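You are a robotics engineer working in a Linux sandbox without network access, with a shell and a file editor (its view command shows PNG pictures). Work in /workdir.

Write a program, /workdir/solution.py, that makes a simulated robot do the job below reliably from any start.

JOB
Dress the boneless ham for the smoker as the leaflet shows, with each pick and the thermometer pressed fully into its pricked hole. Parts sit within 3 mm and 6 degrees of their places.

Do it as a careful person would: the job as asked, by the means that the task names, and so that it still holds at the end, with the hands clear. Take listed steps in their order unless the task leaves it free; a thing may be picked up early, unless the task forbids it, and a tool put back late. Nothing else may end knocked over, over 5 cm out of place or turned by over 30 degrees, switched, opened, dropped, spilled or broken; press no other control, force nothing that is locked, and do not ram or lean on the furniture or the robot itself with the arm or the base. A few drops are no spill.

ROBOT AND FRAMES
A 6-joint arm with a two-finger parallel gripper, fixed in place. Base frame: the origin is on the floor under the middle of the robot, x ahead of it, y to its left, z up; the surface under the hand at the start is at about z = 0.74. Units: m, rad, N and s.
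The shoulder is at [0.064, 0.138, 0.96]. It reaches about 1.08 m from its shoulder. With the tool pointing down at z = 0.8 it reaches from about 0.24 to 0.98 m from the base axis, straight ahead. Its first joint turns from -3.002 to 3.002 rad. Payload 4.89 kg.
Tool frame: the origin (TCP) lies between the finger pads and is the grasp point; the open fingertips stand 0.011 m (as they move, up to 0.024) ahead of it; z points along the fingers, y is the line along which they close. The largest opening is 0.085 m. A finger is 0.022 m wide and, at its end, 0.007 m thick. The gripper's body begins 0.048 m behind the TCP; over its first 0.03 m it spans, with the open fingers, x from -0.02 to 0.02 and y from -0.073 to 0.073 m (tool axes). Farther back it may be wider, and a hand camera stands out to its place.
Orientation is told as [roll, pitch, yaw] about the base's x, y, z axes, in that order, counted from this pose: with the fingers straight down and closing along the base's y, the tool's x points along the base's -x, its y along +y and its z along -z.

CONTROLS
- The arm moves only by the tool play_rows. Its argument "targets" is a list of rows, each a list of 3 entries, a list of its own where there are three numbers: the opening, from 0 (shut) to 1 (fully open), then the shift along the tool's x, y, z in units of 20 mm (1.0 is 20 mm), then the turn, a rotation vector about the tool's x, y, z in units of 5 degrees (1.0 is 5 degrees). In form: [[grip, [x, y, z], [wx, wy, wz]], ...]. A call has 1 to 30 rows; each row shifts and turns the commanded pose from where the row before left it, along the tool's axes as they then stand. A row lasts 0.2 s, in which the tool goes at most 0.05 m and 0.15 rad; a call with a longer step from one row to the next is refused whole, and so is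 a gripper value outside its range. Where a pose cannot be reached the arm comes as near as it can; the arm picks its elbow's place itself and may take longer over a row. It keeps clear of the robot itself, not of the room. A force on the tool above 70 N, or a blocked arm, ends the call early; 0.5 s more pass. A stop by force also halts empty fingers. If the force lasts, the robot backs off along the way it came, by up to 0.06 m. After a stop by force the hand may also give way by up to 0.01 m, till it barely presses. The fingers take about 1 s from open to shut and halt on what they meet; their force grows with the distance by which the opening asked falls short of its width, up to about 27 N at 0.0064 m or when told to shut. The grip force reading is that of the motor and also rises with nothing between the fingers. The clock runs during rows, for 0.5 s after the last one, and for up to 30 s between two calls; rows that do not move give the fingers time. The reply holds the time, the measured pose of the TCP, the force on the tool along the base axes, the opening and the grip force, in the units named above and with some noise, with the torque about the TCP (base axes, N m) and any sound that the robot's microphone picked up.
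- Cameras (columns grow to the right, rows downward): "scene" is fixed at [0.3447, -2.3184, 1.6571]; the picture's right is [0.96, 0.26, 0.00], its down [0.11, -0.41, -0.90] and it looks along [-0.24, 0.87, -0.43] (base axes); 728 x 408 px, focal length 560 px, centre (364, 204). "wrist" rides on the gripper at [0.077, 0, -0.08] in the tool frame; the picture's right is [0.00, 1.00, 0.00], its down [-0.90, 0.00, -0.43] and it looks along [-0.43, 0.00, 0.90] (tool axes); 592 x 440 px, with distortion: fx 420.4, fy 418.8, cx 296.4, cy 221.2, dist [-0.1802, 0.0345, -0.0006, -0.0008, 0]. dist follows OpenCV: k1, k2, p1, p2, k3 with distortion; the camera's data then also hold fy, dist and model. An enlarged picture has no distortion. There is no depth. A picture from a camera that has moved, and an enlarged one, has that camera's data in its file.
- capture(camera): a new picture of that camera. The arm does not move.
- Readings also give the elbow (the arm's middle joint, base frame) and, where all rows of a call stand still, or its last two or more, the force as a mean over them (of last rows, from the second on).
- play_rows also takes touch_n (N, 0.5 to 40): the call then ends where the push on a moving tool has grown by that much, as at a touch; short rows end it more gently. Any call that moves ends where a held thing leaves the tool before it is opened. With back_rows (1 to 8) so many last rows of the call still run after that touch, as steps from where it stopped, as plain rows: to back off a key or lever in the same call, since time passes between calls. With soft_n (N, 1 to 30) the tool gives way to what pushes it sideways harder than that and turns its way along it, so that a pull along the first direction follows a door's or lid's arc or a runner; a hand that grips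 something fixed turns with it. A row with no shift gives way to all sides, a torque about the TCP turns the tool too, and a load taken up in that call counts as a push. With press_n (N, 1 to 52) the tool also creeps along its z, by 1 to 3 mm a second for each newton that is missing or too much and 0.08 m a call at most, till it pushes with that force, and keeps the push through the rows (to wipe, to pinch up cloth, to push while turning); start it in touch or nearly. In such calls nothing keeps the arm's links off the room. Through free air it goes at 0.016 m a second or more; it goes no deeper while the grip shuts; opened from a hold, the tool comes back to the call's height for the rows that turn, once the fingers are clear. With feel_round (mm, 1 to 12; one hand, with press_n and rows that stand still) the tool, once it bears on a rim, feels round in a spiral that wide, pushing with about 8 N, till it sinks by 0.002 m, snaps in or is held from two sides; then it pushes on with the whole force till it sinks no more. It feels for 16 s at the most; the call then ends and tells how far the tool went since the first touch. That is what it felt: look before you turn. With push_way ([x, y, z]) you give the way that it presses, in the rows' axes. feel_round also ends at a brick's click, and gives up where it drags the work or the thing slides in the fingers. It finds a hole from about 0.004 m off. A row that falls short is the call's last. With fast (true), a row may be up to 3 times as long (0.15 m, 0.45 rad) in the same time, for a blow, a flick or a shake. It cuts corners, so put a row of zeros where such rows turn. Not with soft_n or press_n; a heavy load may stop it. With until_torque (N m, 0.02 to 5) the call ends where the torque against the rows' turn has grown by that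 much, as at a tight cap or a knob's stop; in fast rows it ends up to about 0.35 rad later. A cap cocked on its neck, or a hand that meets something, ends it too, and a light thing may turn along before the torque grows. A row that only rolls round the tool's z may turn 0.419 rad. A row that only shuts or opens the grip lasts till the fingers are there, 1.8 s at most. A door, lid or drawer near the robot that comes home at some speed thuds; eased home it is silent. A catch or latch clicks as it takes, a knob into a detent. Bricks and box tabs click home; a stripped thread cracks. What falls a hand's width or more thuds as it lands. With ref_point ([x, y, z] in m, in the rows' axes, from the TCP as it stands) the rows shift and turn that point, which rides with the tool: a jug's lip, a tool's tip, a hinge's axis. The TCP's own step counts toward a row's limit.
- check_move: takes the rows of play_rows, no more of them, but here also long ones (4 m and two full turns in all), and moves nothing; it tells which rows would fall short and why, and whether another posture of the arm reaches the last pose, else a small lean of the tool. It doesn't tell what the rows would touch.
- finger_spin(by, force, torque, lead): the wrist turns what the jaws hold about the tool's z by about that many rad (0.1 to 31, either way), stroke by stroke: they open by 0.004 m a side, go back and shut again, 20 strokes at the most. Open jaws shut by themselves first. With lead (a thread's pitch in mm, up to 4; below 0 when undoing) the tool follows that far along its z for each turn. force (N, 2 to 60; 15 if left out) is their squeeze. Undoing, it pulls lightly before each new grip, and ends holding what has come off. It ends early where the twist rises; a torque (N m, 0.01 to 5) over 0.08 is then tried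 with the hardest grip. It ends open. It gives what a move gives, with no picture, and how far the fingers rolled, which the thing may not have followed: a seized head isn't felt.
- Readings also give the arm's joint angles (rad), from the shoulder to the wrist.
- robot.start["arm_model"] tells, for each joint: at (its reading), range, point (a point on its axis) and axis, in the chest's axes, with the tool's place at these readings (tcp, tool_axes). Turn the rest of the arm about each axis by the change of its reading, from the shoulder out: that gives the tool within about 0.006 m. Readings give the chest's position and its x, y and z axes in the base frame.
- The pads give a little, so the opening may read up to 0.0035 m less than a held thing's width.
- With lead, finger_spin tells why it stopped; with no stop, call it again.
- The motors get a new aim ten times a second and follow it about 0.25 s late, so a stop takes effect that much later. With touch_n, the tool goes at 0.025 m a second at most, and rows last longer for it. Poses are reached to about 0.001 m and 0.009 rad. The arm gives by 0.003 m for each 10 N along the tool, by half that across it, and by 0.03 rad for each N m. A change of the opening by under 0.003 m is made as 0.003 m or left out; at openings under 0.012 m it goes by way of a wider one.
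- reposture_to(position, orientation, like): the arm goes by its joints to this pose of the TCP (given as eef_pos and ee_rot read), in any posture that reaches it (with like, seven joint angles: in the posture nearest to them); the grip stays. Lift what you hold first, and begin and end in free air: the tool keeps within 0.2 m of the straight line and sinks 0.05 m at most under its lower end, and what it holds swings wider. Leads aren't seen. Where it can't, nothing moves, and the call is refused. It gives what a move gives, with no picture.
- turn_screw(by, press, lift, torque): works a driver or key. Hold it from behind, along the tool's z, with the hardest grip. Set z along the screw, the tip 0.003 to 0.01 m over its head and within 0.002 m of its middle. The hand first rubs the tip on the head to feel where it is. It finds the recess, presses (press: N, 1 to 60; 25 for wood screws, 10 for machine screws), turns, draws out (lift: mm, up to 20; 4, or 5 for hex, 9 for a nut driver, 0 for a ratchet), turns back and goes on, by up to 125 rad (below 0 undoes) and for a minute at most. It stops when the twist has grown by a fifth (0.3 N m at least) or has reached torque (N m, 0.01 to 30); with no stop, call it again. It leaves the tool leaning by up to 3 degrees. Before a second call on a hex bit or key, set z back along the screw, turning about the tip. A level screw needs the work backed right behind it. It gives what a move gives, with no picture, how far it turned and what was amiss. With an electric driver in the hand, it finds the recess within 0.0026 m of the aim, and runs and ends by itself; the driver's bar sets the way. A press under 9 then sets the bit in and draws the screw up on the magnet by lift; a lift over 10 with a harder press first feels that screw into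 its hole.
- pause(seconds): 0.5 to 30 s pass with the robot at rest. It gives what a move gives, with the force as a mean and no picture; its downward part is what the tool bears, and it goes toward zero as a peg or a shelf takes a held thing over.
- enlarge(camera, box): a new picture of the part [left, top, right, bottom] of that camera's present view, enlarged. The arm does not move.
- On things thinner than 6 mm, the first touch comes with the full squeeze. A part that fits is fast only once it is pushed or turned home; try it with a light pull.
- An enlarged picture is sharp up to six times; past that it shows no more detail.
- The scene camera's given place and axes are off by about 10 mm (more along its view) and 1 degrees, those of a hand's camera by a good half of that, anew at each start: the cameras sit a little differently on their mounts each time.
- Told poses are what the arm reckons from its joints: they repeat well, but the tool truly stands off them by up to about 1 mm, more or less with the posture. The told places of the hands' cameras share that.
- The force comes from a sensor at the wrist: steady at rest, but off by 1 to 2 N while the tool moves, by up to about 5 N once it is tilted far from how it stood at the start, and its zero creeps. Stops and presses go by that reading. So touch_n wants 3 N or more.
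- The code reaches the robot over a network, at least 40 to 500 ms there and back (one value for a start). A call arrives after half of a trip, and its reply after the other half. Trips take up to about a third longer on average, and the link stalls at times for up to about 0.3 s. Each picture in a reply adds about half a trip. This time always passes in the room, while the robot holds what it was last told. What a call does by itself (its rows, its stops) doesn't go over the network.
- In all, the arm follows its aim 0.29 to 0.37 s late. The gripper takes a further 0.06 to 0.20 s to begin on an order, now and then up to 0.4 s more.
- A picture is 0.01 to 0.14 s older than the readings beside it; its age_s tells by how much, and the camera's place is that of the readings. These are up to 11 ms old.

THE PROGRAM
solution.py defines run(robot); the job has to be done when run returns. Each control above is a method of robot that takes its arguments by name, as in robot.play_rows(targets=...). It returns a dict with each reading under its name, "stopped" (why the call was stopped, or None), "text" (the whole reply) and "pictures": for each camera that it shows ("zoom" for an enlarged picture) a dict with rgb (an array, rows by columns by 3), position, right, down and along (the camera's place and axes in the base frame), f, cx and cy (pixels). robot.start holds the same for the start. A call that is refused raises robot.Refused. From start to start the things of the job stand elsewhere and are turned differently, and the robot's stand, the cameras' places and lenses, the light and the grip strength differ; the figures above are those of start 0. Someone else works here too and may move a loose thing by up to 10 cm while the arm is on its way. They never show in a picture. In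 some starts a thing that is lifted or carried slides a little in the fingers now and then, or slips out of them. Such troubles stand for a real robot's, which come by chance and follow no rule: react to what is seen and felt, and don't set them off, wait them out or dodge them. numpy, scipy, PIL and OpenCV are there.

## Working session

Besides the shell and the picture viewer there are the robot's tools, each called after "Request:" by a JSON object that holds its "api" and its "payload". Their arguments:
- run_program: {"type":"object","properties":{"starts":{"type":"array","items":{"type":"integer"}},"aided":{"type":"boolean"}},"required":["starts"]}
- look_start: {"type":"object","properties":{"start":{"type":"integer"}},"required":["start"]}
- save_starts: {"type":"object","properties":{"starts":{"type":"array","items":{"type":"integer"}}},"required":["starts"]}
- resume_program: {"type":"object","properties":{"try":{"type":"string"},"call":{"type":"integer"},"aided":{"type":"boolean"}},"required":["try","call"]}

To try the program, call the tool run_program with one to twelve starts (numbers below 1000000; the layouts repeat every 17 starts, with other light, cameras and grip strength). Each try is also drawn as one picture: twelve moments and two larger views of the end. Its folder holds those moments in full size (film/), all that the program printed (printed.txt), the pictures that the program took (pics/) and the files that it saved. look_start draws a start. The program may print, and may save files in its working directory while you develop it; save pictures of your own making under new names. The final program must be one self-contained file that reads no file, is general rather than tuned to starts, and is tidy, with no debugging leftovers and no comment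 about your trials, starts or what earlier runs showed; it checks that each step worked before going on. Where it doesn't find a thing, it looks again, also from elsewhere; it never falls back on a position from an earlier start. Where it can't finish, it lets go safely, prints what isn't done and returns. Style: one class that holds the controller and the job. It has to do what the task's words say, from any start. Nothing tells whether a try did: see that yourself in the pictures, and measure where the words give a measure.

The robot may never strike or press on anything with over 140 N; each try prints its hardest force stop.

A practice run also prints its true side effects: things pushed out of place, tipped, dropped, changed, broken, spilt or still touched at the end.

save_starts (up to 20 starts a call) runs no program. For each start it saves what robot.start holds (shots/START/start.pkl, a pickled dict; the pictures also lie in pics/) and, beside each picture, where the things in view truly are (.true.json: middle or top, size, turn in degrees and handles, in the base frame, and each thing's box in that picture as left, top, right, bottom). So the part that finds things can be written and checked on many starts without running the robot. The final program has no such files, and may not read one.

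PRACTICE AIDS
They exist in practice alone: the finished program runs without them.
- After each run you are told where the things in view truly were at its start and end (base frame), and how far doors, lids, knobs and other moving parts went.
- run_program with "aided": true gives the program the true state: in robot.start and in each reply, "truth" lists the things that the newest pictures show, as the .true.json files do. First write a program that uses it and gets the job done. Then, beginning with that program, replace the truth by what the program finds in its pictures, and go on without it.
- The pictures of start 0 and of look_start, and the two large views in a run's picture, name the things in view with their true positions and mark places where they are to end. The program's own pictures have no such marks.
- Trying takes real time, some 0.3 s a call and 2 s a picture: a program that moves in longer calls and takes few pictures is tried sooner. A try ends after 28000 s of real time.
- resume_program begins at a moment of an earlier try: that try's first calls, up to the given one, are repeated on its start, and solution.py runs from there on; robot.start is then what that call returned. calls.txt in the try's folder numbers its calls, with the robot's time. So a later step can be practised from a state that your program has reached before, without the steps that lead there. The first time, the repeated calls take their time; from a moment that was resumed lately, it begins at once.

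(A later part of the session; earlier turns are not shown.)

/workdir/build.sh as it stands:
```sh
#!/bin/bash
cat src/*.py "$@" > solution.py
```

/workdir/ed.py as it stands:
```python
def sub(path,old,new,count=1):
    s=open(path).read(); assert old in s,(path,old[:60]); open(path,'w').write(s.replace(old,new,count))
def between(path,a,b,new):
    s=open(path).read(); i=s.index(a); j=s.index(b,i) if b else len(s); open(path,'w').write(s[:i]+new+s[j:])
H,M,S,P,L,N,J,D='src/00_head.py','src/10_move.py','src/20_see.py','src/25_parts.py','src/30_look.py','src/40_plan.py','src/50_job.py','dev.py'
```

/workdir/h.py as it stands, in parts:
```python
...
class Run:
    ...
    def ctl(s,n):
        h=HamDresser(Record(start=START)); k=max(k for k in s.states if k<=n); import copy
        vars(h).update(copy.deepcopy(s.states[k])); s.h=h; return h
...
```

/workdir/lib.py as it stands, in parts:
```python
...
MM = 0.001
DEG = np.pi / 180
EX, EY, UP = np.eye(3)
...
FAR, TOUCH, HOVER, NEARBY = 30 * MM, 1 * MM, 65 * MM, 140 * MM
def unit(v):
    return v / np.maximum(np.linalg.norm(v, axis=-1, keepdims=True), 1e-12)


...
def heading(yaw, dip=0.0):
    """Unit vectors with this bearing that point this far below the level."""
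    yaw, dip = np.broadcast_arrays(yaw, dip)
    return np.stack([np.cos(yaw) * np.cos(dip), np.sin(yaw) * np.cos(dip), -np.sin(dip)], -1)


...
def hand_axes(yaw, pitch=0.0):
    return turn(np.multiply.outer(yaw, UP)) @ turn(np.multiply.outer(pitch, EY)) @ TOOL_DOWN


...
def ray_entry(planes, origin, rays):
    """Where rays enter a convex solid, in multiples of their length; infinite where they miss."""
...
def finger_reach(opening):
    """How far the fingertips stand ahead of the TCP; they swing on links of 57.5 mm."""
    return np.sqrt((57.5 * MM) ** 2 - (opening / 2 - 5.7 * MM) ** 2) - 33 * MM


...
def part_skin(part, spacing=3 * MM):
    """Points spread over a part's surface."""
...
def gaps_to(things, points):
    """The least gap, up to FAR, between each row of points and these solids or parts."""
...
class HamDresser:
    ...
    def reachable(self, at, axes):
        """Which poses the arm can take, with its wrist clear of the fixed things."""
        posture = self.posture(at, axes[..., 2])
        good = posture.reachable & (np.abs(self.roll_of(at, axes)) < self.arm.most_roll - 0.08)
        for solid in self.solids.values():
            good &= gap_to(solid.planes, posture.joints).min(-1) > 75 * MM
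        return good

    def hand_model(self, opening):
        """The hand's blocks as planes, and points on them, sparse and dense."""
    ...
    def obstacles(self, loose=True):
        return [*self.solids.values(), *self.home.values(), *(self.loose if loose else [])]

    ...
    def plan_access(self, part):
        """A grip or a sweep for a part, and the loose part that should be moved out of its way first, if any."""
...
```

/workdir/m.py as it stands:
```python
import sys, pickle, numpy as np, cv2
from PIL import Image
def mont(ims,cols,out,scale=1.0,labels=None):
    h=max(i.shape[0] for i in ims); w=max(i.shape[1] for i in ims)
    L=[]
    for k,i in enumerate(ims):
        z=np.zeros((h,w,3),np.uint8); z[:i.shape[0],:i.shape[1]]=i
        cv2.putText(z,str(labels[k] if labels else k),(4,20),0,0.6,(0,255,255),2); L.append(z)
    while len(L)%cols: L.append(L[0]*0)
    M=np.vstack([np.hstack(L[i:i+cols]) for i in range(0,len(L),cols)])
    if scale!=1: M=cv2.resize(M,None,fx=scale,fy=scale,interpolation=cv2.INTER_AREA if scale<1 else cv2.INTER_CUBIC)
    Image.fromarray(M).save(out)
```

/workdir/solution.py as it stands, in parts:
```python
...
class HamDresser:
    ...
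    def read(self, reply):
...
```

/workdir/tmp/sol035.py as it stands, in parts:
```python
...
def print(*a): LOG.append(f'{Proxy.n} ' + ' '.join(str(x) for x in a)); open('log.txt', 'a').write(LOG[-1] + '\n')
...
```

View /workdir/tmp/a.png

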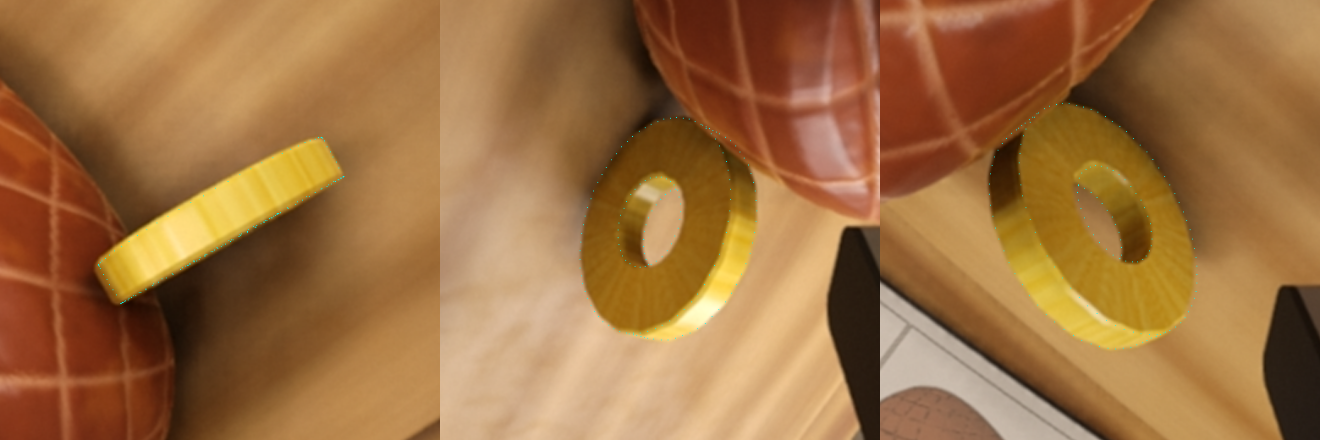

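```bash
cd /workdir; export OMP_NUM_THREADS=1; cat > t39.py <<'E'
from h import *
r=Run('035_start29')
h=r.ctl(291); part=Record(kind='ring',at=np.array([.3148,.5782,.7862]),axis=unit(np.array([8.2,5.7,-.1]))); h.loose=[part]; h.held=None
self=h; fixed=h.obstacles(loose=False)
for yaw in self.board[2] + np.arange(0, 360, 30) * DEG:
  for quarter in np.arange(2) * np.pi / 2:
    way=heading(yaw); axes=hand_axes(yaw+quarter); aside=0
    skin, hand = part_skin(part), self.hand_model(0.0).dense
    tips, hand = hand[hand[:, 2] > -15 * MM] @ axes.T, hand @ axes.T
    drop = min(part.at[2] - skin[:, 2].min(), *(ray_entry(solid.planes, part.at, -UP[None])[0] for solid in self.solids.values()))
    level = part.at + (finger_reach(0) + 4 * MM - drop) * UP + aside * np.cross(UP, way)
    approach = level + np.arange(-120, 0, 2)[:, None] * MM * way
    apart = gaps_to([part], approach[:, None] + tips)
    start, contact = approach[(apart < 5 * MM).argmax() - 1], approach[(apart < 0).argmax()]
    way_in = start + np.arange(0, HOVER, 0.01)[:, None] * UP
    shifts = np.arange(0, 0.19, 0.01)[:, None] * way
    hands, skins = (contact + shifts)[:, None] + hand, skin + shifts[:, None]
    print(round(yaw/DEG),round(quarter/DEG),round(apart.min()*1000,1),gaps_to(fixed, (start + hand)[None])*1000,self.reachable(way_in, axes).all(),gaps_to(self.obstacles(), way_in[:, None] + hand).min().round(4),gaps_to(fixed, hands)[:5]*1000, gaps_to(fixed, skins)[:5]*1000)
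E
python t39.py
```

```text
-45 0 -5.8 [4.] True 0.004 [4. 4. 4. 4. 4.] [ -0.3  -8.8 -18.2 -26.8 -35.3]
-45 90 -5.8 [4.] True -0.0037 [ 4.   4.   4.   4.  -1.9] [ -0.3  -8.8 -18.2 -26.8 -35.3]
-15 0 -5.8 [4.] True -0.0 [ 4.   4.   4.  -0.1 -6.6] [ -0.3  -6.2 -11.3 -16.4 -21.1]
-15 90 -5.8 [4.] True -0.0058 [ 4.   4.   4.   1.3 -3.1] [ -0.3  -6.2 -11.3 -16.4 -21.1]
15 0 -5.8 [2.1] True -0.0009 [-0.8 -3.7 -6.4 -6.7 -6.9] [-0.3 -1.4 -1.7 -2.  -1.1]
15 90 -5.8 [4.] True -0.0056 [4. 4. 4. 4. 4.] [-0.3 -1.4 -1.7 -2.  -1.1]
45 0 -5.8 [-8.7] True -0.0087 [-7.8 -7.  -6.1 -3.8 -0.2] [-0.3 -0.3 -0.3 -0.3 -0.3]
45 90 -5.8 [4.] True -0.0057 [4. 4. 4. 4. 4.] [-0.3 -0.3 -0.3 -0.3 -0.3]
75 0 -5.8 [-23.5] True -0.0235 [-19.8 -13.7  -6.4   0.9   4. ] [-0.3 -0.3 -0.3 -0.3 -0.3]
75 90 -5.8 [-18.7] True -0.0187 [-15.4 -10.9  -5.   -0.5   4. ] [-0.3 -0.3 -0.3 -0.3 -0.3]
105 0 -5.8 [-35.4] True -0.0354 [-27.2 -17.3  -7.5   2.3   4. ] [-0.3 -0.3 -0.3 -0.3 -0.3]
105 90 -5.8 [-43.] True -0.043 [-38.2 -31.8 -25.3 -18.6 -11.3] [-0.3 -0.3 -0.3 -0.3 -0.3]
135 0 -5.8 [-35.6] True -0.0356 [-29.8 -20.  -10.3  -0.5   4. ] [-0.3 -0.3 -0.3 -0.3 -0.3]
135 90 -5.8 [-43.] False -0.043 [-38.1 -32.1 -25.1 -18.4 -11.1] [-0.3 -0.3 -0.3 -0.3 -0.3]
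165 0 -5.8 [-25.] True -0.025 [-22.4 -17.9 -11.2  -3.8   3.1] [-0.3 -0.3 -0.3 -0.3 -0.3]
165 90 -5.8 [-12.9] True -0.0129 [-11.4  -9.6  -6.9  -2.3   2.4] [-0.3 -0.3 -0.3 -0.3 -0.3]
195 0 -5.8 [-7.] True -0.007 [-7.  -6.8 -6.5 -4.9 -2. ] [-0.3 -0.3 -0.3 -0.3 -0.3]
195 90 -5.8 [4.] True -0.0056 [4. 4. 4. 4. 4.] [-0.3 -0.3 -0.3 -0.3 -0.3]
225 0 -5.8 [2.4] False 0.0008 [-1.8 -5.2 -6.4 -7.3 -8.1] [-0.3 -0.8 -1.9 -3.1 -4.2]
225 90 -5.8 [4.] True -0.0057 [4. 4. 4. 4. 4.] [-0.3 -0.8 -1.9 -3.1 -4.2]
255 0 -5.8 [4.] True -0.0012 [ 4.   4.   4.  -2.  -9.7] [ -0.3  -5.5 -11.3 -17.1 -22.9]
255 90 -5.8 [4.] True -0.0055 [ 4.   4.   3.  -2.3 -7.4] [ -0.3  -5.5 -11.3 -17.1 -22.9]
285 0 -5.8 [4.] True 0.004 [4. 4. 4. 4. 4.] [ -0.3  -8.3 -17.4 -26.5 -35.5]
285 90 -5.8 [4.] True -0.0036 [ 4.   4.   4.   4.  -2.1] [ -0.3  -8.3 -17.4 -26.5 -35.5]
```

```bash
cd /workdir; export OMP_NUM_THREADS=1; cat > e1.py <<'E'
from ed import *
sub(N,'''        skin, hand = part_skin(part), self.hand_model(0.0).dense
        tips, hand = hand[hand[:, 2] > -15 * MM] @ axes.T, hand @ axes.T
''','''        skin, hand = part_skin(part), self.hand_model(0.0).dense @ axes.T
''')
sub(N,'''        apart = gaps_to([part], approach[:, None] + tips)
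''','''        apart = gaps_to([part], approach[:, None] + hand[level[2] + hand[:, 2] < skin[:, 2].max() + 10 * MM])
''')
E
python e1.py; cat > t39.py <<'E'
from h import *
r=Run('035_start29')
h=r.ctl(291); p=Record(kind='ring',at=np.array([.3148,.5782,.7862]),axis=unit(np.array([8.2,5.7,-.1]))); h.loose=[p]; h.held=None
t=time.process_time(); s,b=h.plan_access(p); print(s and (s.cost,s.start*1000,s.end*1000,s.pushed.at*1000),time.process_time()-t)
E
python t39.py; cat dev.py; grep -n "" runs/035_start29/calls.txt | sed -n '88,108p;180,184p' | cut -c1-100
```

```text
(np.float64(-7.732036662997118), array([275.3, 538.6, 780.2]), array([326.1, 589.5, 780.2]), array([357.2, 620.7, 786.2])) 27.914484142000003


import pickle, time, traceback, copy, os, resource, faulthandler
faulthandler.enable(open('fault.txt', 'w'))
np.set_printoptions(precision=1, suppress=True, linewidth=200)
LOG, PICS, STATES = [], [], {}
OFF = {'ring': 0, 'cherry': .01, 'kumquat': .01, 'thermometer': .047}
class Proxy:
    n = 0; truth = []; t = 0
    def __init__(s, robot): s.r = robot; s.start = robot.start; s.Refused = robot.Refused
    def __getattr__(s, name):
        def call(**k):
            o = getattr(s.r, name)(**k); Proxy.n += 1; Proxy.t = o.get('time_s', Proxy.t)
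            if name == 'capture': Proxy.truth = o.get('truth') or []
            if o['stopped'] and 'tool changed' not in o['stopped']: print('  stop:', o['stopped'][:90], 'F', np.array(o['ft_force']))
            for l in o['text'].split('\n'):
                if 'heard' in l: print('  !!', l[:60])
            return o
        return call
def print(*a): LOG.append(f'{Proxy.n} ' + ' '.join(str(x) for x in a)); open('log.txt', 'a').write(LOG[-1] + '\n')
def terr(p):
    c = p.at + p.axis * OFF[p.kind]; T = [t for t in Proxy.truth if p.kind in t['name']]
    if not T: return ''
    t = min(T, key=lambda t: np.linalg.norm(t['centre'] - c))
    return f"err {(c - t['centre']) * 1000} dtilt {angle_between(p.axis, -UP) / DEG - t['tilt']:.0f} tilt {t['tilt']}"
class Dev(HamDresser):
    tag = ''
    def state(s): return copy.deepcopy({k: v for k, v in vars(s).items() if k not in ('robot', 'hands', 'rng')})
    def make_view(s, pic):
        PICS.append(dict(n=Proxy.n, pic={k: v for k, v in pic.items() if k != 'rgb'}, p=s.at.copy(), R=s.axes.copy(), w=s.opening, truth=Proxy.truth))
        return HamDresser.make_view(s, pic)
    def find_work_place(s):
        HamDresser.find_work_place(s); print('found', [p.kind[:2] + f'{p.merit:.1f}' for p in s.loose], 'table', round(s.table * 1000, 1))
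    def find_board(s, v):
        q = HamDresser.find_board(s, v); print('board q', round(q, 2)); return q
    def survey(s):
        HamDresser.survey(s); print('survey', [p.kind[:2] + f'{p.merit:.1f}' for p in s.loose])
    def advance(s, kind, holes):
        STATES[Proxy.n] = s.state(); print('== advance', kind, holes, f't={Proxy.t:.0f}'); return HamDresser.advance(s, kind, holes)
    def examine(s, part):
        STATES[Proxy.n] = s.state()
        p, v = HamDresser.examine(s, part); print('examine', p.kind, f'm{p.match:.2f} M{p.merit:.2f}', terr(p), 'moved', (p.at - part.at) * 1000); return p, v
    def take(s, part, g, views):
        a = part.axis @ g.axes
        print('take', part.kind, f'cost {g.cost:.1f}', 'DPL'[g.use], f'w {g.width*1000:.0f} open {g.opening*1000:.0f} lean {np.arctan2(a[0],a[2])/DEG:.0f} ay {a[1]:.2f} tilt {angle_between(g.axes[:,2],-UP)/DEG:.0f}', 'blocked' if g.blockers else '')
        HamDresser.take(s, part, g, views); print(f'  last look {s.last:.2f} held w {s.opening*1000:.1f} asked {s.asked*1000:.1f} f {s.squeeze:.1f}')
    def set_grip(s, w):
        HamDresser.set_grip(s, w)
        if s.tag == 'close': s.steps += f' {w*1000:.1f}>{s.opening*1000:.1f}:{s.squeeze:.1f}'
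    def close_jaws(s, w):
        s.tag = 'close'; s.steps = ''; HamDresser.close_jaws(s, w); s.tag = ''; print('  grips', s.steps)
    def sweep(s, part, q): STATES[Proxy.n] = s.state(); print('sweep', part.kind, (q.end - q.start) * 1000, len(q.blockers)); HamDresser.sweep(s, part, q)
    def see_held(s, give):
        STATES[Proxy.n] = s.state()
        b = s.held; h, q = HamDresser.see_held(s, give)
        print(f'measure m {q:.2f} lean {np.arctan2(h.axis[0],h.axis[2])/DEG:.0f}', 'dat', (h.at - b.at) * 1000, 'dtip', (part_tip(h) - part_tip(b)) * 1000, terr(moved(h, s.aim, s.aim_axes))); return h, q
    def seen_near(s, *a):
        p = HamDresser.seen_near(s, *a); s.last = p.match; return p
    fits = None
    def refit(s, v, g, *a):
        p = HamDresser.refit(s, v, g, *a)
        if s.fits is not None: s.fits.append(f'{p.kind[0]}{p.match:.2f}{(p.at - g.at) * 1000}')
        return p
    skip = (); troubles = 0
    def choose_part(s, kind): return HamDresser.choose_part(s, kind)
    def recover(s):
        s.troubles += 1
        if s.troubles > MAXT: raise Abort()
        HamDresser.recover(s)
    def do_steps(s):
        mine = [st for st in STEPS if st[0] not in s.skip]; rest = [st for st in STEPS if st[0] in s.skip]
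        STEPS[:] = mine + rest; s.n_mine = len(mine); HamDresser.do_steps(s)
    def inspect(s):
        STATES[Proxy.n] = s.state()
        n = len(s.home); s.fits = []; HamDresser.inspect(s); print('inspect', n, '->', len(s.home), ' '.join(s.fits)); s.fits = None
        if s.skip and not any(s.missing(*st) for st in STEPS[:s.n_mine]): raise Abort()
    def find_released(s, part, hole):
        STATES[Proxy.n] = s.state()
        p = HamDresser.find_released(s, part, hole); print('released', f'm{s.last:.2f}', 'off', (p.at - s.holes[hole] - SEAT[p.kind] * UP) * 1000, 'letgo', (part.at - s.holes[hole] - SEAT[p.kind] * UP) * 1000, terr(p)); return p
    def go_exactly(s, at, axes):
        HamDresser.go_exactly(s, at, axes)
    def pivot(s): print('pivot'); HamDresser.pivot(s)
    def lay_down(s): print('lay down'); HamDresser.lay_down(s)
    def press_home(s, part, hole):
        print('press', f'proud {(part.at[2]-s.holes[hole][2]-SEAT[part.kind])*1000:.1f}'); HamDresser.press_home(s, part, hole)
    def feel(s, at, axes=None, force=6.0, step=5 * MM):
        r = HamDresser.feel(s, at, axes, force, step)
        print('  feel', force, r, (s.at - at) * 1000, 'F', s.force)
        return r
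MAXT = 10
ONLY = {}
class Abort(BaseException): pass
def run(robot):
    s = Dev(Proxy(robot)); t0 = time.time()
    for k, v in ONLY.items():
        if np.linalg.norm(np.array(k) - s.at) < 0.002: Dev.skip = v
    try: s.dress()
    except BaseException: print(traceback.format_exc()[-900:])
    finally:
        print('end', f't={Proxy.t:.0f} real {time.time()-t0:.0f} cpu {time.process_time():.0f} mem {resource.getrusage(0).ru_maxrss//1024}')
        pickle.dump(dict(pics=PICS, states=STATES), open('log.pkl', 'wb')); open('log.txt', 'w').write('\n'.join(LOG) + '\n')
88:88 263.7 s capture
89:89 266.4 s play_rows
90:90 268.4 s play_rows
91:91 270.1 s play_rows
92:92 273.1 s play_rows
93:93 273.5 s capture
94:94 277.2 s play_rows
95:95 277.6 s capture
96:96 282.1 s play_rows
97:97 282.4 s capture
98:98 286.5 s play_rows
99:99 286.9 s capture
100:100 293.2 s play_rows
101:101 293.6 s capture
102:102 298.0 s play_rows
103:103 300.0 s play_rows
104:104 302.0 s play_rows
105:105 303.7 s play_rows
106:106 305.1 s pause
107:107 307.7 s play_rows
108:108 311.7 s play_rows
180:180 528.1 s play_rows
181:181 529.9 s play_rows
182:182 532.9 s play_rows
183:183 533.5 s capture
184:184 535.3 s pause
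```

```bash
cd /workdir; export OMP_NUM_THREADS=1; echo "Dev.skip=('cherry','kumquat','thermometer')" > ringsonly.py; ./build.sh dev.py ringsonly.py; tail -3 solution.py; python -c "import solution"
```

```text
        print('end', f't={Proxy.t:.0f} real {time.time()-t0:.0f} cpu {time.process_time():.0f} mem {resource.getrusage(0).ru_maxrss//1024}')
        pickle.dump(dict(pics=PICS, states=STATES), open('log.pkl', 'wb')); open('log.txt', 'w').write('\n'.join(LOG) + '\n')
Dev.skip=('cherry','kumquat','thermometer')
```

Request:
{"api": "resume_program", "payload": {"try": "035_start29", "call": 93, "aided": true}}

```text
start 29: the program ran to its end; ended at 489 s after 78 calls; force stops 0; side effects: none; picture: runs/036_start29/film.png
truly, at the start (base frame, m): pineapple ring middle [0.286, 0.635, 0.758], turned -28.0 degrees; pineapple ring middle [0.164, 0.718, 0.758], turned -174.0 degrees; pineapple ring middle [0.154, 0.464, 0.758], turned 91.0 degrees; pineapple ring middle [0.085, 0.639, 0.758], turned 140.0 degrees; cherry pick middle [0.643, 0.089, 0.752], turned -57.0 degrees; cherry pick middle [0.503, 0.263, 0.792], turned -45.0 degrees; cherry pick middle [0.695, 0.123, 0.752], turned 133.0 degrees; cherry pick middle [0.697, 0.318, 0.764], turned -33.0 degrees; kumquat pick middle [0.46, 0.117, 0.752], turned 70.0 degrees; kumquat pick middle [0.472, 0.138, 0.764], turned 78.0 degrees; kumquat pick middle [0.404, 0.157, 0.752], turned -161.0 degrees; kumquat pick middle [0.618, 0.392, 0.764], turned 20.0 degrees; meat thermometer middle [0.556, 0.109, 0.757], turned -158.0 degrees; boneless ham middle [0.394, 0.429, 0.797], turned -45.0 degrees; carving board middle [0.387, 0.422, 0.773], turned -45.0 degrees; ham garnish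 leaflet middle [0.56, 0.675, 0.873], turned -38.0 degrees
truly, at the end (base frame, m): pineapple ring middle [0.336, 0.429, 0.848], turned -74.0 degrees; pineapple ring middle [0.453, 0.43, 0.848], turned 150.0 degrees; pineapple ring middle [0.393, 0.489, 0.848], turned 69.0 degrees; pineapple ring middle [0.395, 0.369, 0.848], turned -90.0 degrees; cherry pick middle [0.643, 0.089, 0.752], turned -57.0 degrees; cherry pick middle [0.503, 0.263, 0.792], turned -45.0 degrees; cherry pick middle [0.695, 0.123, 0.752], turned 133.0 degrees; cherry pick middle [0.697, 0.318, 0.764], turned -33.0 degrees; kumquat pick middle [0.46, 0.117, 0.752], turned 70.0 degrees; kumquat pick middle [0.472, 0.138, 0.764], turned 78.0 degrees; kumquat pick middle [0.618, 0.392, 0.764], turned 20.0 degrees; meat thermometer middle [0.556, 0.109, 0.757], turned -158.0 degrees; boneless ham middle [0.394, 0.429, 0.797], turned -45.0 degrees; carving board middle [0.387, 0.422, 0.773], turned -45.0 degrees; ham garnish leaflet middle [0.56, 0.675, 0.873], turned -38.0 degrees
```

Request:
{"api": "resume_program", "payload": {"try": "035_start29", "call": 183, "aided": true}}

```text
start 29: the program ran to its end; ended at 775 s after 78 calls; force stops 0; side effects: none; picture: runs/037_start29/film.png
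truly, at the start (base frame, m): pineapple ring middle [0.286, 0.635, 0.758], turned -28.0 degrees; pineapple ring middle [0.164, 0.718, 0.758], turned -174.0 degrees; pineapple ring middle [0.154, 0.464, 0.758], turned 91.0 degrees; pineapple ring middle [0.085, 0.639, 0.758], turned 140.0 degrees; cherry pick middle [0.643, 0.089, 0.752], turned -57.0 degrees; cherry pick middle [0.503, 0.263, 0.792], turned -45.0 degrees; cherry pick middle [0.695, 0.123, 0.752], turned 133.0 degrees; cherry pick middle [0.697, 0.318, 0.764], turned -33.0 degrees; kumquat pick middle [0.46, 0.117, 0.752], turned 70.0 degrees; kumquat pick middle [0.472, 0.138, 0.764], turned 78.0 degrees; kumquat pick middle [0.404, 0.157, 0.752], turned -161.0 degrees; kumquat pick middle [0.618, 0.392, 0.764], turned 20.0 degrees; meat thermometer middle [0.556, 0.109, 0.757], turned -158.0 degrees; boneless ham middle [0.394, 0.429, 0.797], turned -45.0 degrees; carving board middle [0.387, 0.422, 0.773], turned -45.0 degrees; ham garnish leaflet middle [0.56, 0.675, 0.873], turned -38.0 degrees
truly, at the end (base frame, m): pineapple ring middle [0.394, 0.372, 0.848], turned -27.0 degrees; pineapple ring middle [0.453, 0.43, 0.848], turned 150.0 degrees; pineapple ring middle [0.393, 0.489, 0.848], turned 69.0 degrees; pineapple ring middle [0.337, 0.429, 0.848], turned -119.0 degrees; cherry pick middle [0.643, 0.089, 0.752], turned -57.0 degrees; cherry pick middle [0.503, 0.263, 0.792], turned -45.0 degrees; cherry pick middle [0.695, 0.123, 0.752], turned 133.0 degrees; cherry pick middle [0.697, 0.318, 0.764], turned -33.0 degrees; kumquat pick middle [0.46, 0.117, 0.752], turned 70.0 degrees; kumquat pick middle [0.472, 0.138, 0.764], turned 78.0 degrees; kumquat pick middle [0.618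, 0.392, 0.764], turned 20.0 degrees; meat thermometer middle [0.556, 0.109, 0.757], turned -158.0 degrees; boneless ham middle [0.394, 0.429, 0.797], turned -45.0 degrees; carving board middle [0.387, 0.422, 0.773], turned -45.0 degrees; ham garnish leaflet middle [0.56, 0.675, 0.873], turned -38.0 degrees
```

```bash
cd /workdir; cut -c1-170 runs/036_start29/log.txt | grep -v "feel\|grips" | head -40; echo; cut -c1-170 runs/037_start29/log.txt | grep -v "feel\|grips"| head -40
```

```text
26 board q 1.58
26 found ['ri2.3', 'ri2.3', 'ri1.8', 'ri1.5', 'ch2.0', 'ch1.9', 'ch1.9', 'ch1.9', 'ku1.9', 'ku1.8', 'ku1.8', 'ku1.7', 'th1.3'] table 740.2
26 == advance ring [1, 2, 3, 4] t=324
32 examine ring m0.65 M2.23 err [-0.3 -0.3 -0.2] dtilt 1 tilt 0 moved [ 0.2  0.2 -0.2]
32 == advance ring [2, 3, 4] t=368
38 examine ring m0.64 M2.20 err [ 0.1 -0.1 -0.4] dtilt 1 tilt 0 moved [-0.1 -0.  -0.1]
38 == advance ring [3, 4] t=386
44 examine ring m0.57 M1.99 err [-0.2  0.1 -0.2] dtilt -147 tilt 163 moved [-0.3  0.2  0.7]
44 take ring cost 0.6 D w 70 open 84 lean 1 ay -0.00 tilt 15 
49   last look 0.50 held w 65.5 asked 62.5 f 11.2
51 measure m 0.41 lean 0 dat [-0.  -0.4 -0.7] dtip [-0.1 -0.4 -0.7] err [-1.   1.3  2.3] dtilt -179 tilt 180
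56 released m0.58 off [ 0.4 -1.2  0. ] letgo [-0.2 -0.3  2. ] err [-0.8  0.4  0.3] dtilt -179 tilt 180
56 == advance ring [4] t=439
62 examine ring m0.59 M2.12 err [-0.4 -0.4 -0.1] dtilt 1 tilt 0 moved [-0.3 -0.1  0.1]
62 take ring cost 0.6 D w 70 open 84 lean -1 ay 0.00 tilt 0 
67   last look 0.52 held w 65.2 asked 62.5 f 10.3
69 measure m 0.47 lean -1 dat [-0.   0.1  0.7] dtip [0.  0.1 0.7] err [-0.9 -0.1  0.2] dtilt -1 tilt 1
74 released m0.60 off [-0.4 -0.1  0. ] letgo [-0.1  0.   0.6] err [-1.2 -0.1  0.3] dtilt 1 tilt 0
78 inspect 4 -> 4 r0.66[-0.1 -0.2  0.1] r0.65[ 0.2 -0.1  0.2] r0.67[ 0.5 -0.1 -0.3] r0.66[ 0.7  0.1 -0.5]
78 Traceback (most recent call last):
  File "solution.py", line 1952, in run
    try: s.dress()
         ~~~~~~~^^
  File "solution.py", line 1846, in dress
    self.do_steps()
    ~~~~~~~~~~~~~^^
  File "solution.py", line 1927, in do_steps
    STEPS[:] = mine + rest; s.n_mine = len(mine); HamDresser.do_steps(s)
                                                  ~~~~~~~~~~~~~~~~~~~^^^
  File "solution.py", line 1824, in do_steps
    self.inspect()
    ~~~~~~~~~~~~^^
  File "solution.py", line 1931, in inspect
    if s.skip and not any(s.missing(*st) for st in STEPS[:s.n_mine]): raise Abort()
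                                                                      ^^^^^^^^^^^^^
<run_path>.Abort

78 end t=488 real 282 cpu 66 mem 367

26 board q 1.58
26 found ['ri2.4', 'ri2.4', 'ri2.3', 'ri1.5', 'ch2.0', 'ch1.9', 'ch1.9', 'ch1.9', 'ku1.8', 'ku1.8', 'ku1.7', 'ku1.7', 'th1.3'] table 740.2
26 == advance ring [1, 2, 3, 4] t=584
32 examine ring m0.66 M2.15 err [-0.4 -0.6 -0.3] dtilt 0 tilt 0 moved [ 0.  -0.  -0.2]
32 == advance ring [2, 3, 4] t=627
38 examine ring m0.67 M2.27 err [-0.5 -0.2 -0.5] dtilt 1 tilt 0 moved [-0.2  0.   0. ]
38 == advance ring [2, 4] t=644
44 examine ring m0.68 M2.28 err [-0.  -0.3 -0.2] dtilt 1 tilt 0 moved [-0.2 -0.4  0.6]
44 == advance ring [4] t=657
50 examine ring m0.48 M1.43 err [-0.   0.1 -0.6] dtilt -0 tilt 90 moved [0.1 0.3 0.1]
50 sweep ring [28.2 28.3  0. ] 0
56 == advance ring [4] t=720
62 examine ring m0.59 M2.10 err [ 0.1 -0.  -0.3] dtilt -179 tilt 180 moved [ 18.2  -2.  -28.7]
62 take ring cost 1.1 D w 70 open 84 lean -0 ay 0.00 tilt 1 
67   last look 0.50 held w 65.2 asked 62.5 f 10.0
69 measure m 0.47 lean -1 dat [-0.   0.6  0.8] dtip [-0.1  0.8  0.8] err [-1.3 -0.3 -0.7] dtilt -177 tilt 179
74 released m0.59 off [ 1.3 -0.7  0. ] letgo [ 0.7 -0.3 -0.3] err [-0.6 -0.6  0.3] dtilt -179 tilt 180
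78 inspect 4 -> 4 r0.67[-0.  -0.2  0.7] r0.67[ 0.2 -0.1  0.8] r0.66[ 0.3 -0.2  0.4] r0.67[ 0.4  0.2 -0.1]
78 Traceback (most recent call last):
  File "solution.py", line 1952, in run
    try: s.dress()
         ~~~~~~~^^
  File "solution.py", line 1846, in dress
    self.do_steps()
    ~~~~~~~~~~~~~^^
  File "solution.py", line 1927, in do_steps
    STEPS[:] = mine + rest; s.n_mine = len(mine); HamDresser.do_steps(s)
                                                  ~~~~~~~~~~~~~~~~~~~^^^
  File "solution.py", line 1824, in do_steps
    self.inspect()
    ~~~~~~~~~~~~^^
  File "solution.py", line 1931, in inspect
    if s.skip and not any(s.missing(*st) for st in STEPS[:s.n_mine]): raise Abort()
                                                                      ^^^^^^^^^^^^^
<run_path>.Abort

78 end t=774 real 321 cpu 88 mem 370
```

```bash
cd /workdir; sed -n 76,260p src/20_see.py; awk 'length>120{print FILENAME":"FNR": "length}' src/*.py; python -m pyflakes lib.py 2>&1 | head
```

```text
        hits = np.array([ray_entry(solid.planes, view.at, rays) for solid in self.solids.values()])

        def spread(values, reach):
            small = cv2.erode(values.reshape(grid.shape[:2]).astype(np.float32), np.ones((reach, reach)))
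            return cv2.resize(small, (columns, rows), interpolation=cv2.INTER_NEAREST)

        view.depth = np.minimum(spread(np.minimum(hits.min(0), 3), 1), spread(np.minimum(hand, 3), 3))
        behind = np.array(list(self.solids))[hits.argmin(0)]
        view.off_leaflet = spread(behind != "leaflet", 5) > 0
        smooth = cv2.GaussianBlur(view.rgb, (0, 0), 0.8)
        logs = np.log(smooth + 5)
        tint = logs[..., 1:] - logs[..., :1]
        green, blue = np.moveaxis(tint - self.wood, -1, 0)
        lit = np.clip(smooth[..., 0] / 40 - 0.2, 0, 1) * spread(np.isinf(hand), 7)
        yellow = ramp(np.maximum(2 * green, 3 * green) - blue, 0.15, 0.35) * ramp(green, -0.6, -0.45) * lit
        view.stripes = np.dstack([green / 0.22, logs[..., 1] / 0.6, blue / 0.6])
        view.maps = {"ring": yellow, "kumquat": yellow * (1 - 0.6 * ramp(green, 0.03, 0.11)),
                     "cherry": ramp(green, -0.55, -0.95) * lit,
                     "thermometer": ramp(blue, 0.15, 0.55) * ramp(green, -0.02, 0.08) * lit}
        share = np.exp(self.wood).astype(np.float32)
        view.edges = np.dstack([smooth.mean(2), 3.5 * (smooth[..., 1] - share[0] * smooth[..., 0]),
                                1.5 * (smooth[..., 2] - share[1] * smooth[..., 0])])
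        dx, dy = (cv2.Sobel(view.edges, cv2.CV_32F, k, 1 - k) / 8 for k in (1, 0))
        xx, yy, xy = (dx * dx).sum(2), (dy * dy).sum(2), (dx * dy).sum(2)
        slope = np.sqrt(xx + yy) + 1e-3
        grain = np.dstack([xx - yy, 2 * xy]) / (slope * (slope + 0.08 * (view.edges[..., 0] + 25)))[..., None]
        view.grain = [cv2.GaussianBlur(grain, (0, 0), 2.2), grain]
        del view.rgb
        return view

    # ---------------------------------------------------------------- finding the fixed things

    def find_marks(self, view):
        """Pixels of dark holes with a white rim."""
        red, blue = (cv2.GaussianBlur(view.rgb[..., k], (0, 0), 0.6) for k in (0, 2))
        pit = cv2.GaussianBlur(red, (0, 0), 4) - cv2.GaussianBlur(red, (0, 0), 1.5)
        spots = np.argwhere((pit == cv2.dilate(pit, np.ones((9, 9)))) & (pit > 8))[:, ::-1]
        angle = np.linspace(0, 2 * np.pi, 12, endpoint=False)
        circle = np.c_[np.cos(angle), np.sin(angle)]
        sizes = np.array([2.4, 3, 3.8, 4.8, 6, 7.5, 9.5])
        rims = spots[:, None, None] + sizes[:, None, None] * circle
        rim = np.sort(self.pick_up_pixels(blue, rims), -1)[..., 1]
        beyond = np.median(self.pick_up_pixels(blue, 2 * rims - spots[:, None, None], 255), -1)
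        contrast = rim - np.maximum(beyond, blue[spots[:, 1], spots[:, 0]][:, None])
        marks = []
        for spot, by_size in zip(spots.astype(float), contrast):
            if by_size.max() < 16:
                continue
            size = sizes[by_size.argmax()]
            patch = box_corners([np.linspace(-size, size, 15)] * 2)
            patch = patch[np.linalg.norm(patch, axis=1) <= size]
            for _ in range(4):
                values = self.pick_up_pixels(red, spot + patch)
                weight = np.maximum(0.35 * values.min() + 0.65 * np.percentile(values, 80) - values, 0) + 1e-6
                spot = spot + weight @ patch / weight.sum()
            marks.append(spot)
        return np.reshape(marks, (-1, 2))

    def find_ham(self, view):
        """Matches the pattern of holes in a picture; sets the ham's rough place if it is there."""
        marks = self.find_marks(view)[:40]
        if len(marks) < 7:
            return False
        spots = self.on_level(view, marks, TABLE_HEIGHT + HAM_TOP)
        flat, pattern = spots[:, 0] + 1j * spots[:, 1], HAM_HOLES[:, 0] + 1j * HAM_HOLES[:, 1]
        best = (2.6, None, None)
        for middle, other in itertools.permutations(flat, 2):
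            spin = (other - middle) / pattern[1]
            if 0.88 < abs(spin) < 1.12:
                misses = np.abs(middle + spin * pattern[:, None] - flat).min(1)
                cost = np.minimum(misses / (15 * MM), 1).sum()
                best = min(best, (cost, middle, spin), key=lambda entry: entry[0])
        _, middle, spin = best
        if middle is None:
            return False
        yaw = np.angle(spin if (spin * 1j / middle).real > 0 else -spin)
        self.ham = Record(at=np.array([middle.real, middle.imag, TABLE_HEIGHT + HAM_TOP]), yaw=yaw)
        self.holes = self.ham.at + HAM_HOLES @ turn(UP * yaw).T
        return True

    def match_holes(self, view):
        """Pairs the marks in a picture with the ham's holes: (hole numbers, pixels)."""
        marks = self.find_marks(view)
        if len(marks) < 3:
            return np.zeros(0, int), marks[:0]
        apart = self.on_level(view, marks, self.ham.at[2])[None] - self.holes[:, None]
        shifts = [s for s in apart.reshape(-1, 3) if np.linalg.norm(s) < 40 * MM] or [np.zeros(3)]
        misses = min((np.linalg.norm(apart - s, axis=-1) for s in shifts),
                     key=lambda m: np.minimum(m.min(1), 12 * MM).sum())
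        numbers = np.flatnonzero(misses.min(1) < 12 * MM)
        return numbers, marks[misses.argmin(1)[numbers]]

    def calibrate(self, views):
        """Finds the camera's true mount and the ham's holes from several pictures of them."""
        self.lens_axes = Rotation.from_matrix([v.read_axes.T @ v.told_axes for v in views]).mean().as_matrix()
        self.told_shift = np.mean([v.told_at - v.read_at - v.read_axes @ LENS for v in views], 0)
        matches = [self.match_holes(view) for view in views]
        if sum(len(numbers) >= 5 for numbers, _ in matches) < 4:
            return False

        def misses(x):
            self.mount = x[:6]
            self.ham = Record(at=x[6:9], yaw=x[9])
            self.holes = self.ham.at + (HAM_HOLES + x[10:].reshape(-1, 3)) @ turn(UP * x[9]).T
            result = [x[:6] * 15, x[10:] * 500]
            for view, (numbers, pixels) in zip(views, matches):
                self.place_view(view)
                result.append((self.project(view, self.holes[numbers])[0] - pixels).ravel())
            return np.concatenate(result)

        start = np.r_[self.mount, self.ham.at, self.ham.yaw, np.zeros(HAM_HOLES.size)]
        fit = least_squares(misses, start, loss="soft_l1", f_scale=0.4, x_scale=MM)
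        self.table = fit.x[8] - HAM_TOP
        return np.median(np.abs(misses(fit.x)[6 + HAM_HOLES.size:])) < 0.4

    def placed(self, pose, points):
        """Points given in the axes of a thing on the table, for one or many poses (x, y, yaw)."""
        x, y, yaw = np.moveaxis(np.asarray(pose)[..., None, :], -1, 0)
        cos, sin = np.cos(yaw), np.sin(yaw)
        return np.stack([x + cos * points[:, 0] - sin * points[:, 1], y + sin * points[:, 0] + cos * points[:, 1],
                         self.table + points[:, 2] + 0 * x], -1)

    def find_board(self, views):
        """Finds the board by the dark holes in its racks."""
        pits = []
        for view in views:
            red = np.log(view.rgb[..., 0] + 10)
            pit = cv2.morphologyEx(cv2.GaussianBlur(red, (0, 0), 0.7), cv2.MORPH_BLACKHAT, np.ones((9, 9)))
            pits.append([cv2.GaussianBlur(np.minimum(pit, 0.8), (0, 0), blur) for blur in (2.5, 1)])

        def score(poses, sharp):
            points = self.placed(poses, RACK_HOLES)
            return np.sqrt(sum(self.sample(v, pit[sharp], points) for v, pit in zip(views, pits))).mean(-1)

        rough = max((climb(lambda poses: score(poses, 0), [*self.ham.at[:2], self.ham.yaw + flip],
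                           [12 * MM, 12 * MM, 1.5 * DEG], self.rng, 3000) for flip in (0, np.pi)),
                    key=lambda result: result[1])[0]
        self.board, quality = climb(lambda poses: score(poses, 1), rough, [MM, MM, 0.2 * DEG], self.rng)
        return quality

    def find_leaflet(self, views):
        """Finds the standing leaflet by the white margins at its foot and sides."""
        whites = []
        for view in views:
            logs = np.log(cv2.GaussianBlur(view.rgb, (0, 0), 1.2) + 5)
            white = np.clip((logs[..., 2] - logs[..., 0] + 0.65) / 0.3, 0, 1) * np.clip(logs[..., 2] - 3.6, 0, 1)
            whites.append(white.astype(np.float32))

        def border(inset):
            foot = [[x, inset] for x in np.linspace(-0.19, 0.19, 14)]
            sides = [[side * (LEAFLET[0] / 2 - inset), y] for side in (1, -1) for y in np.linspace(0.02, 0.12, 6)]
            x, up = np.array(foot + sides).T
            return np.c_[x, up * np.cos(LEAFLET[2]), up * np.sin(LEAFLET[2])]

        def score(poses, inset):
            inner, outer = self.placed(poses, border(inset)), self.placed(poses, border(-inset))
            return sum(np.maximum(self.sample(v, white, inner) - self.pick_up_pixels(
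                white, self.project(v, outer)[0], 1.0), 0) for v, white in zip(views, whites)).mean(-1)

        start = [*(self.ham.at + 0.19 * heading(self.ham.yaw + np.pi / 2))[:2], self.ham.yaw]
        rough, _ = climb(lambda poses: score(poses, 8 * MM), start, [0.05, 0.05, 7 * DEG], self.rng, 5000)
        self.leaflet, quality = climb(lambda poses: score(poses, 2 * MM), rough, [4 * MM, 4 * MM, DEG], self.rng)
        return quality

    def model_fixed_things(self):
        angle = np.linspace(0, 2 * np.pi, 20, endpoint=False)
        oval = np.c_[np.cos(angle), np.sin(angle)]
        oval = np.sign(oval) * np.abs(oval) ** 0.77
        ham = np.vstack([np.c_[oval * size, np.full(len(oval), z)] for size, z in
                         [((122, 98), 10), ((133, 108), 57), ((127, 103), 88), ((114, 92), 102)]]) * MM
        width, length, lean = LEAFLET
        leaflet = np.array([[side * width / 2, y, z] for side in (1, -1) for y, z in
                            [(0, 0), (length * np.cos(lean), length * np.sin(lean)), (length * np.cos(lean), 0)]])
        corners = {"table": self.placed(self.board, box_corners([(-2, 2), (-2, 2), (-0.3, 0)])),
                   "ham": self.placed([*self.ham.at[:2], self.ham.yaw], ham),
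                   "leaflet": self.placed(self.leaflet, leaflet),
                   "stand": self.arm.pivot + box_corners([(-0.1, 0.1), (-0.1, 0.1), (-0.9, -0.05)])}
        names = "board", "inner rack", "outer rack", "block", "end wall", "back wall", "shelf"
        for name, spans in zip(names, [*BOARD_BOXES, *WALLS]):
            corners[name] = self.placed(self.board, box_corners(spans))
        self.solids = {name: convex_solid(points) for name, points in corners.items()}
src/10_move.py:142: 121
src/10_move.py:169: 121
src/20_see.py:64: 129
src/25_parts.py:148: 121
src/25_parts.py:290: 134
src/25_parts.py:309: 123
src/25_parts.py:311: 128
src/25_parts.py:331: 121
src/30_look.py:26: 129
src/40_plan.py:52: 121
src/40_plan.py:153: 127
src/40_plan.py:165: 121
src/40_plan.py:176: 121
src/50_job.py:171: 126
python3.13: No module named pyflakes
```

```bash
cd /workdir; cp -r src tmp/src037; awk 'length>120{print FILENAME":"FNR": "$0}' src/*.py; cat build.sh; cat > unused.py <<'E'
import ast,re,sys
s=open('solution.py').read(); t=ast.parse(s)
names=[n.name for n in ast.walk(t) if isinstance(n,ast.FunctionDef)]+[x.id for n in t.body if isinstance(n,ast.Assign) for tg in n.targets for x in ast.walk(tg) if isinstance(x,ast.Name)]
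for n in names:
    if len(re.findall(r'\b'+n+r'\b',s))<2: print('unused',n)
for f in ast.walk(t):
    if isinstance(f,ast.FunctionDef):
        st={x.id for x in ast.walk(f) if isinstance(x,ast.Name) and isinstance(x.ctx,ast.Store)}|{a.arg for a in f.args.args}
        ld={x.id for x in ast.walk(f) if isinstance(x,ast.Name) and isinstance(x.ctx,ast.Load)}
        if st-ld-{'_'}: print(f.name,st-ld-{'_'})
at={x.attr for x in ast.walk(t) if isinstance(x,ast.Attribute) and isinstance(x.ctx,ast.Store)}|{k.arg for x in ast.walk(t) if isinstance(x,ast.Call) and getattr(x.func,'id','')=='Record' for k in x.keywords}
print(at-{x.attr for x in ast.walk(t) if isinstance(x,ast.Attribute) and isinstance(x.ctx,ast.Load)})
E
./build.sh; python unused.py
```

```text
src/10_move.py:142:             got_to = np.argmin([np.linalg.norm(at - self.at) + 0.1 * np.linalg.norm(now - self.axes) for at, now in way])
src/10_move.py:169:         rows = np.r_[0, np.cumsum(np.maximum(np.linalg.norm(np.diff(at, axis=0), axis=1) / 0.045, spins / 0.135) + 1e-6)]
src/20_see.py:64:         spots = self.placed(self.board, box_corners([np.r_[-0.37:-0.15:0.01, 0.29:0.37:0.01], np.r_[-0.14:0.14:0.01], (0.012,)]))
src/25_parts.py:148:                     total += cv2.remap(view.grain[sharp], spots, None, cv2.INTER_LINEAR).reshape(len(moves), -1) @ facing
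src/25_parts.py:290:                 centres = centres[self.on_work_top(centres) & within(centres) & (gaps_to(self.solids.values(), centres[:, None]) > 0)]
src/25_parts.py:309:         tries = [climb(score, x, [5 * MM] * 3 + [0.2] * 3, self.rng, 150, 5) for x in poses[np.argsort(-score(poses))[:6]]]
src/25_parts.py:311:         guesses += [(part.at, part.axis) for part in self.loose if part.kind == "ring" and np.linalg.norm(part.at - spot) < 0.04
src/25_parts.py:331:                 if len(credible(1.6)) < wanted and not any(overlaps(other, kind, at) for other in known + credible(1.6)):
src/30_look.py:26:                 if self.reachable(at[best] + [[0, 0, 0], [0, 0, 0.03]], axes[best]).all() and self.clearance(*pose)[0] > 28 * MM:
src/40_plan.py:52:         possible = np.flatnonzero((choices.cost < most) & (gaps_to(fixed, carried(choices.at, choices.axes, tips)) > MM))
src/40_plan.py:153:         spots = self.placed(self.board, box_corners([(-0.33, -0.29, -0.25, -0.21), (-0.09, -0.045, 0, 0.045, 0.09), (0.012,)]))
src/40_plan.py:165:         cost = unease + 40 * (0.1 - room[:, None]) + 3 * np.linalg.norm(spots - self.on_board(-0.26, 0), axis=1)[:, None]
src/40_plan.py:176:             if (cost.flat[flat] < np.inf and gaps_to(self.obstacles(), hand)[0] > MM and gaps_to(walls, hand)[0] > 8 * MM
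src/50_job.py:171:         on_ham = [part for part in self.loose if part.at[2] > self.ham.at[2] and np.linalg.norm(part.at - self.ham.at) < 0.14]
#!/bin/bash
cat src/*.py "$@" > solution.py
unused run
unused __init__
{None, 'quality'}
```

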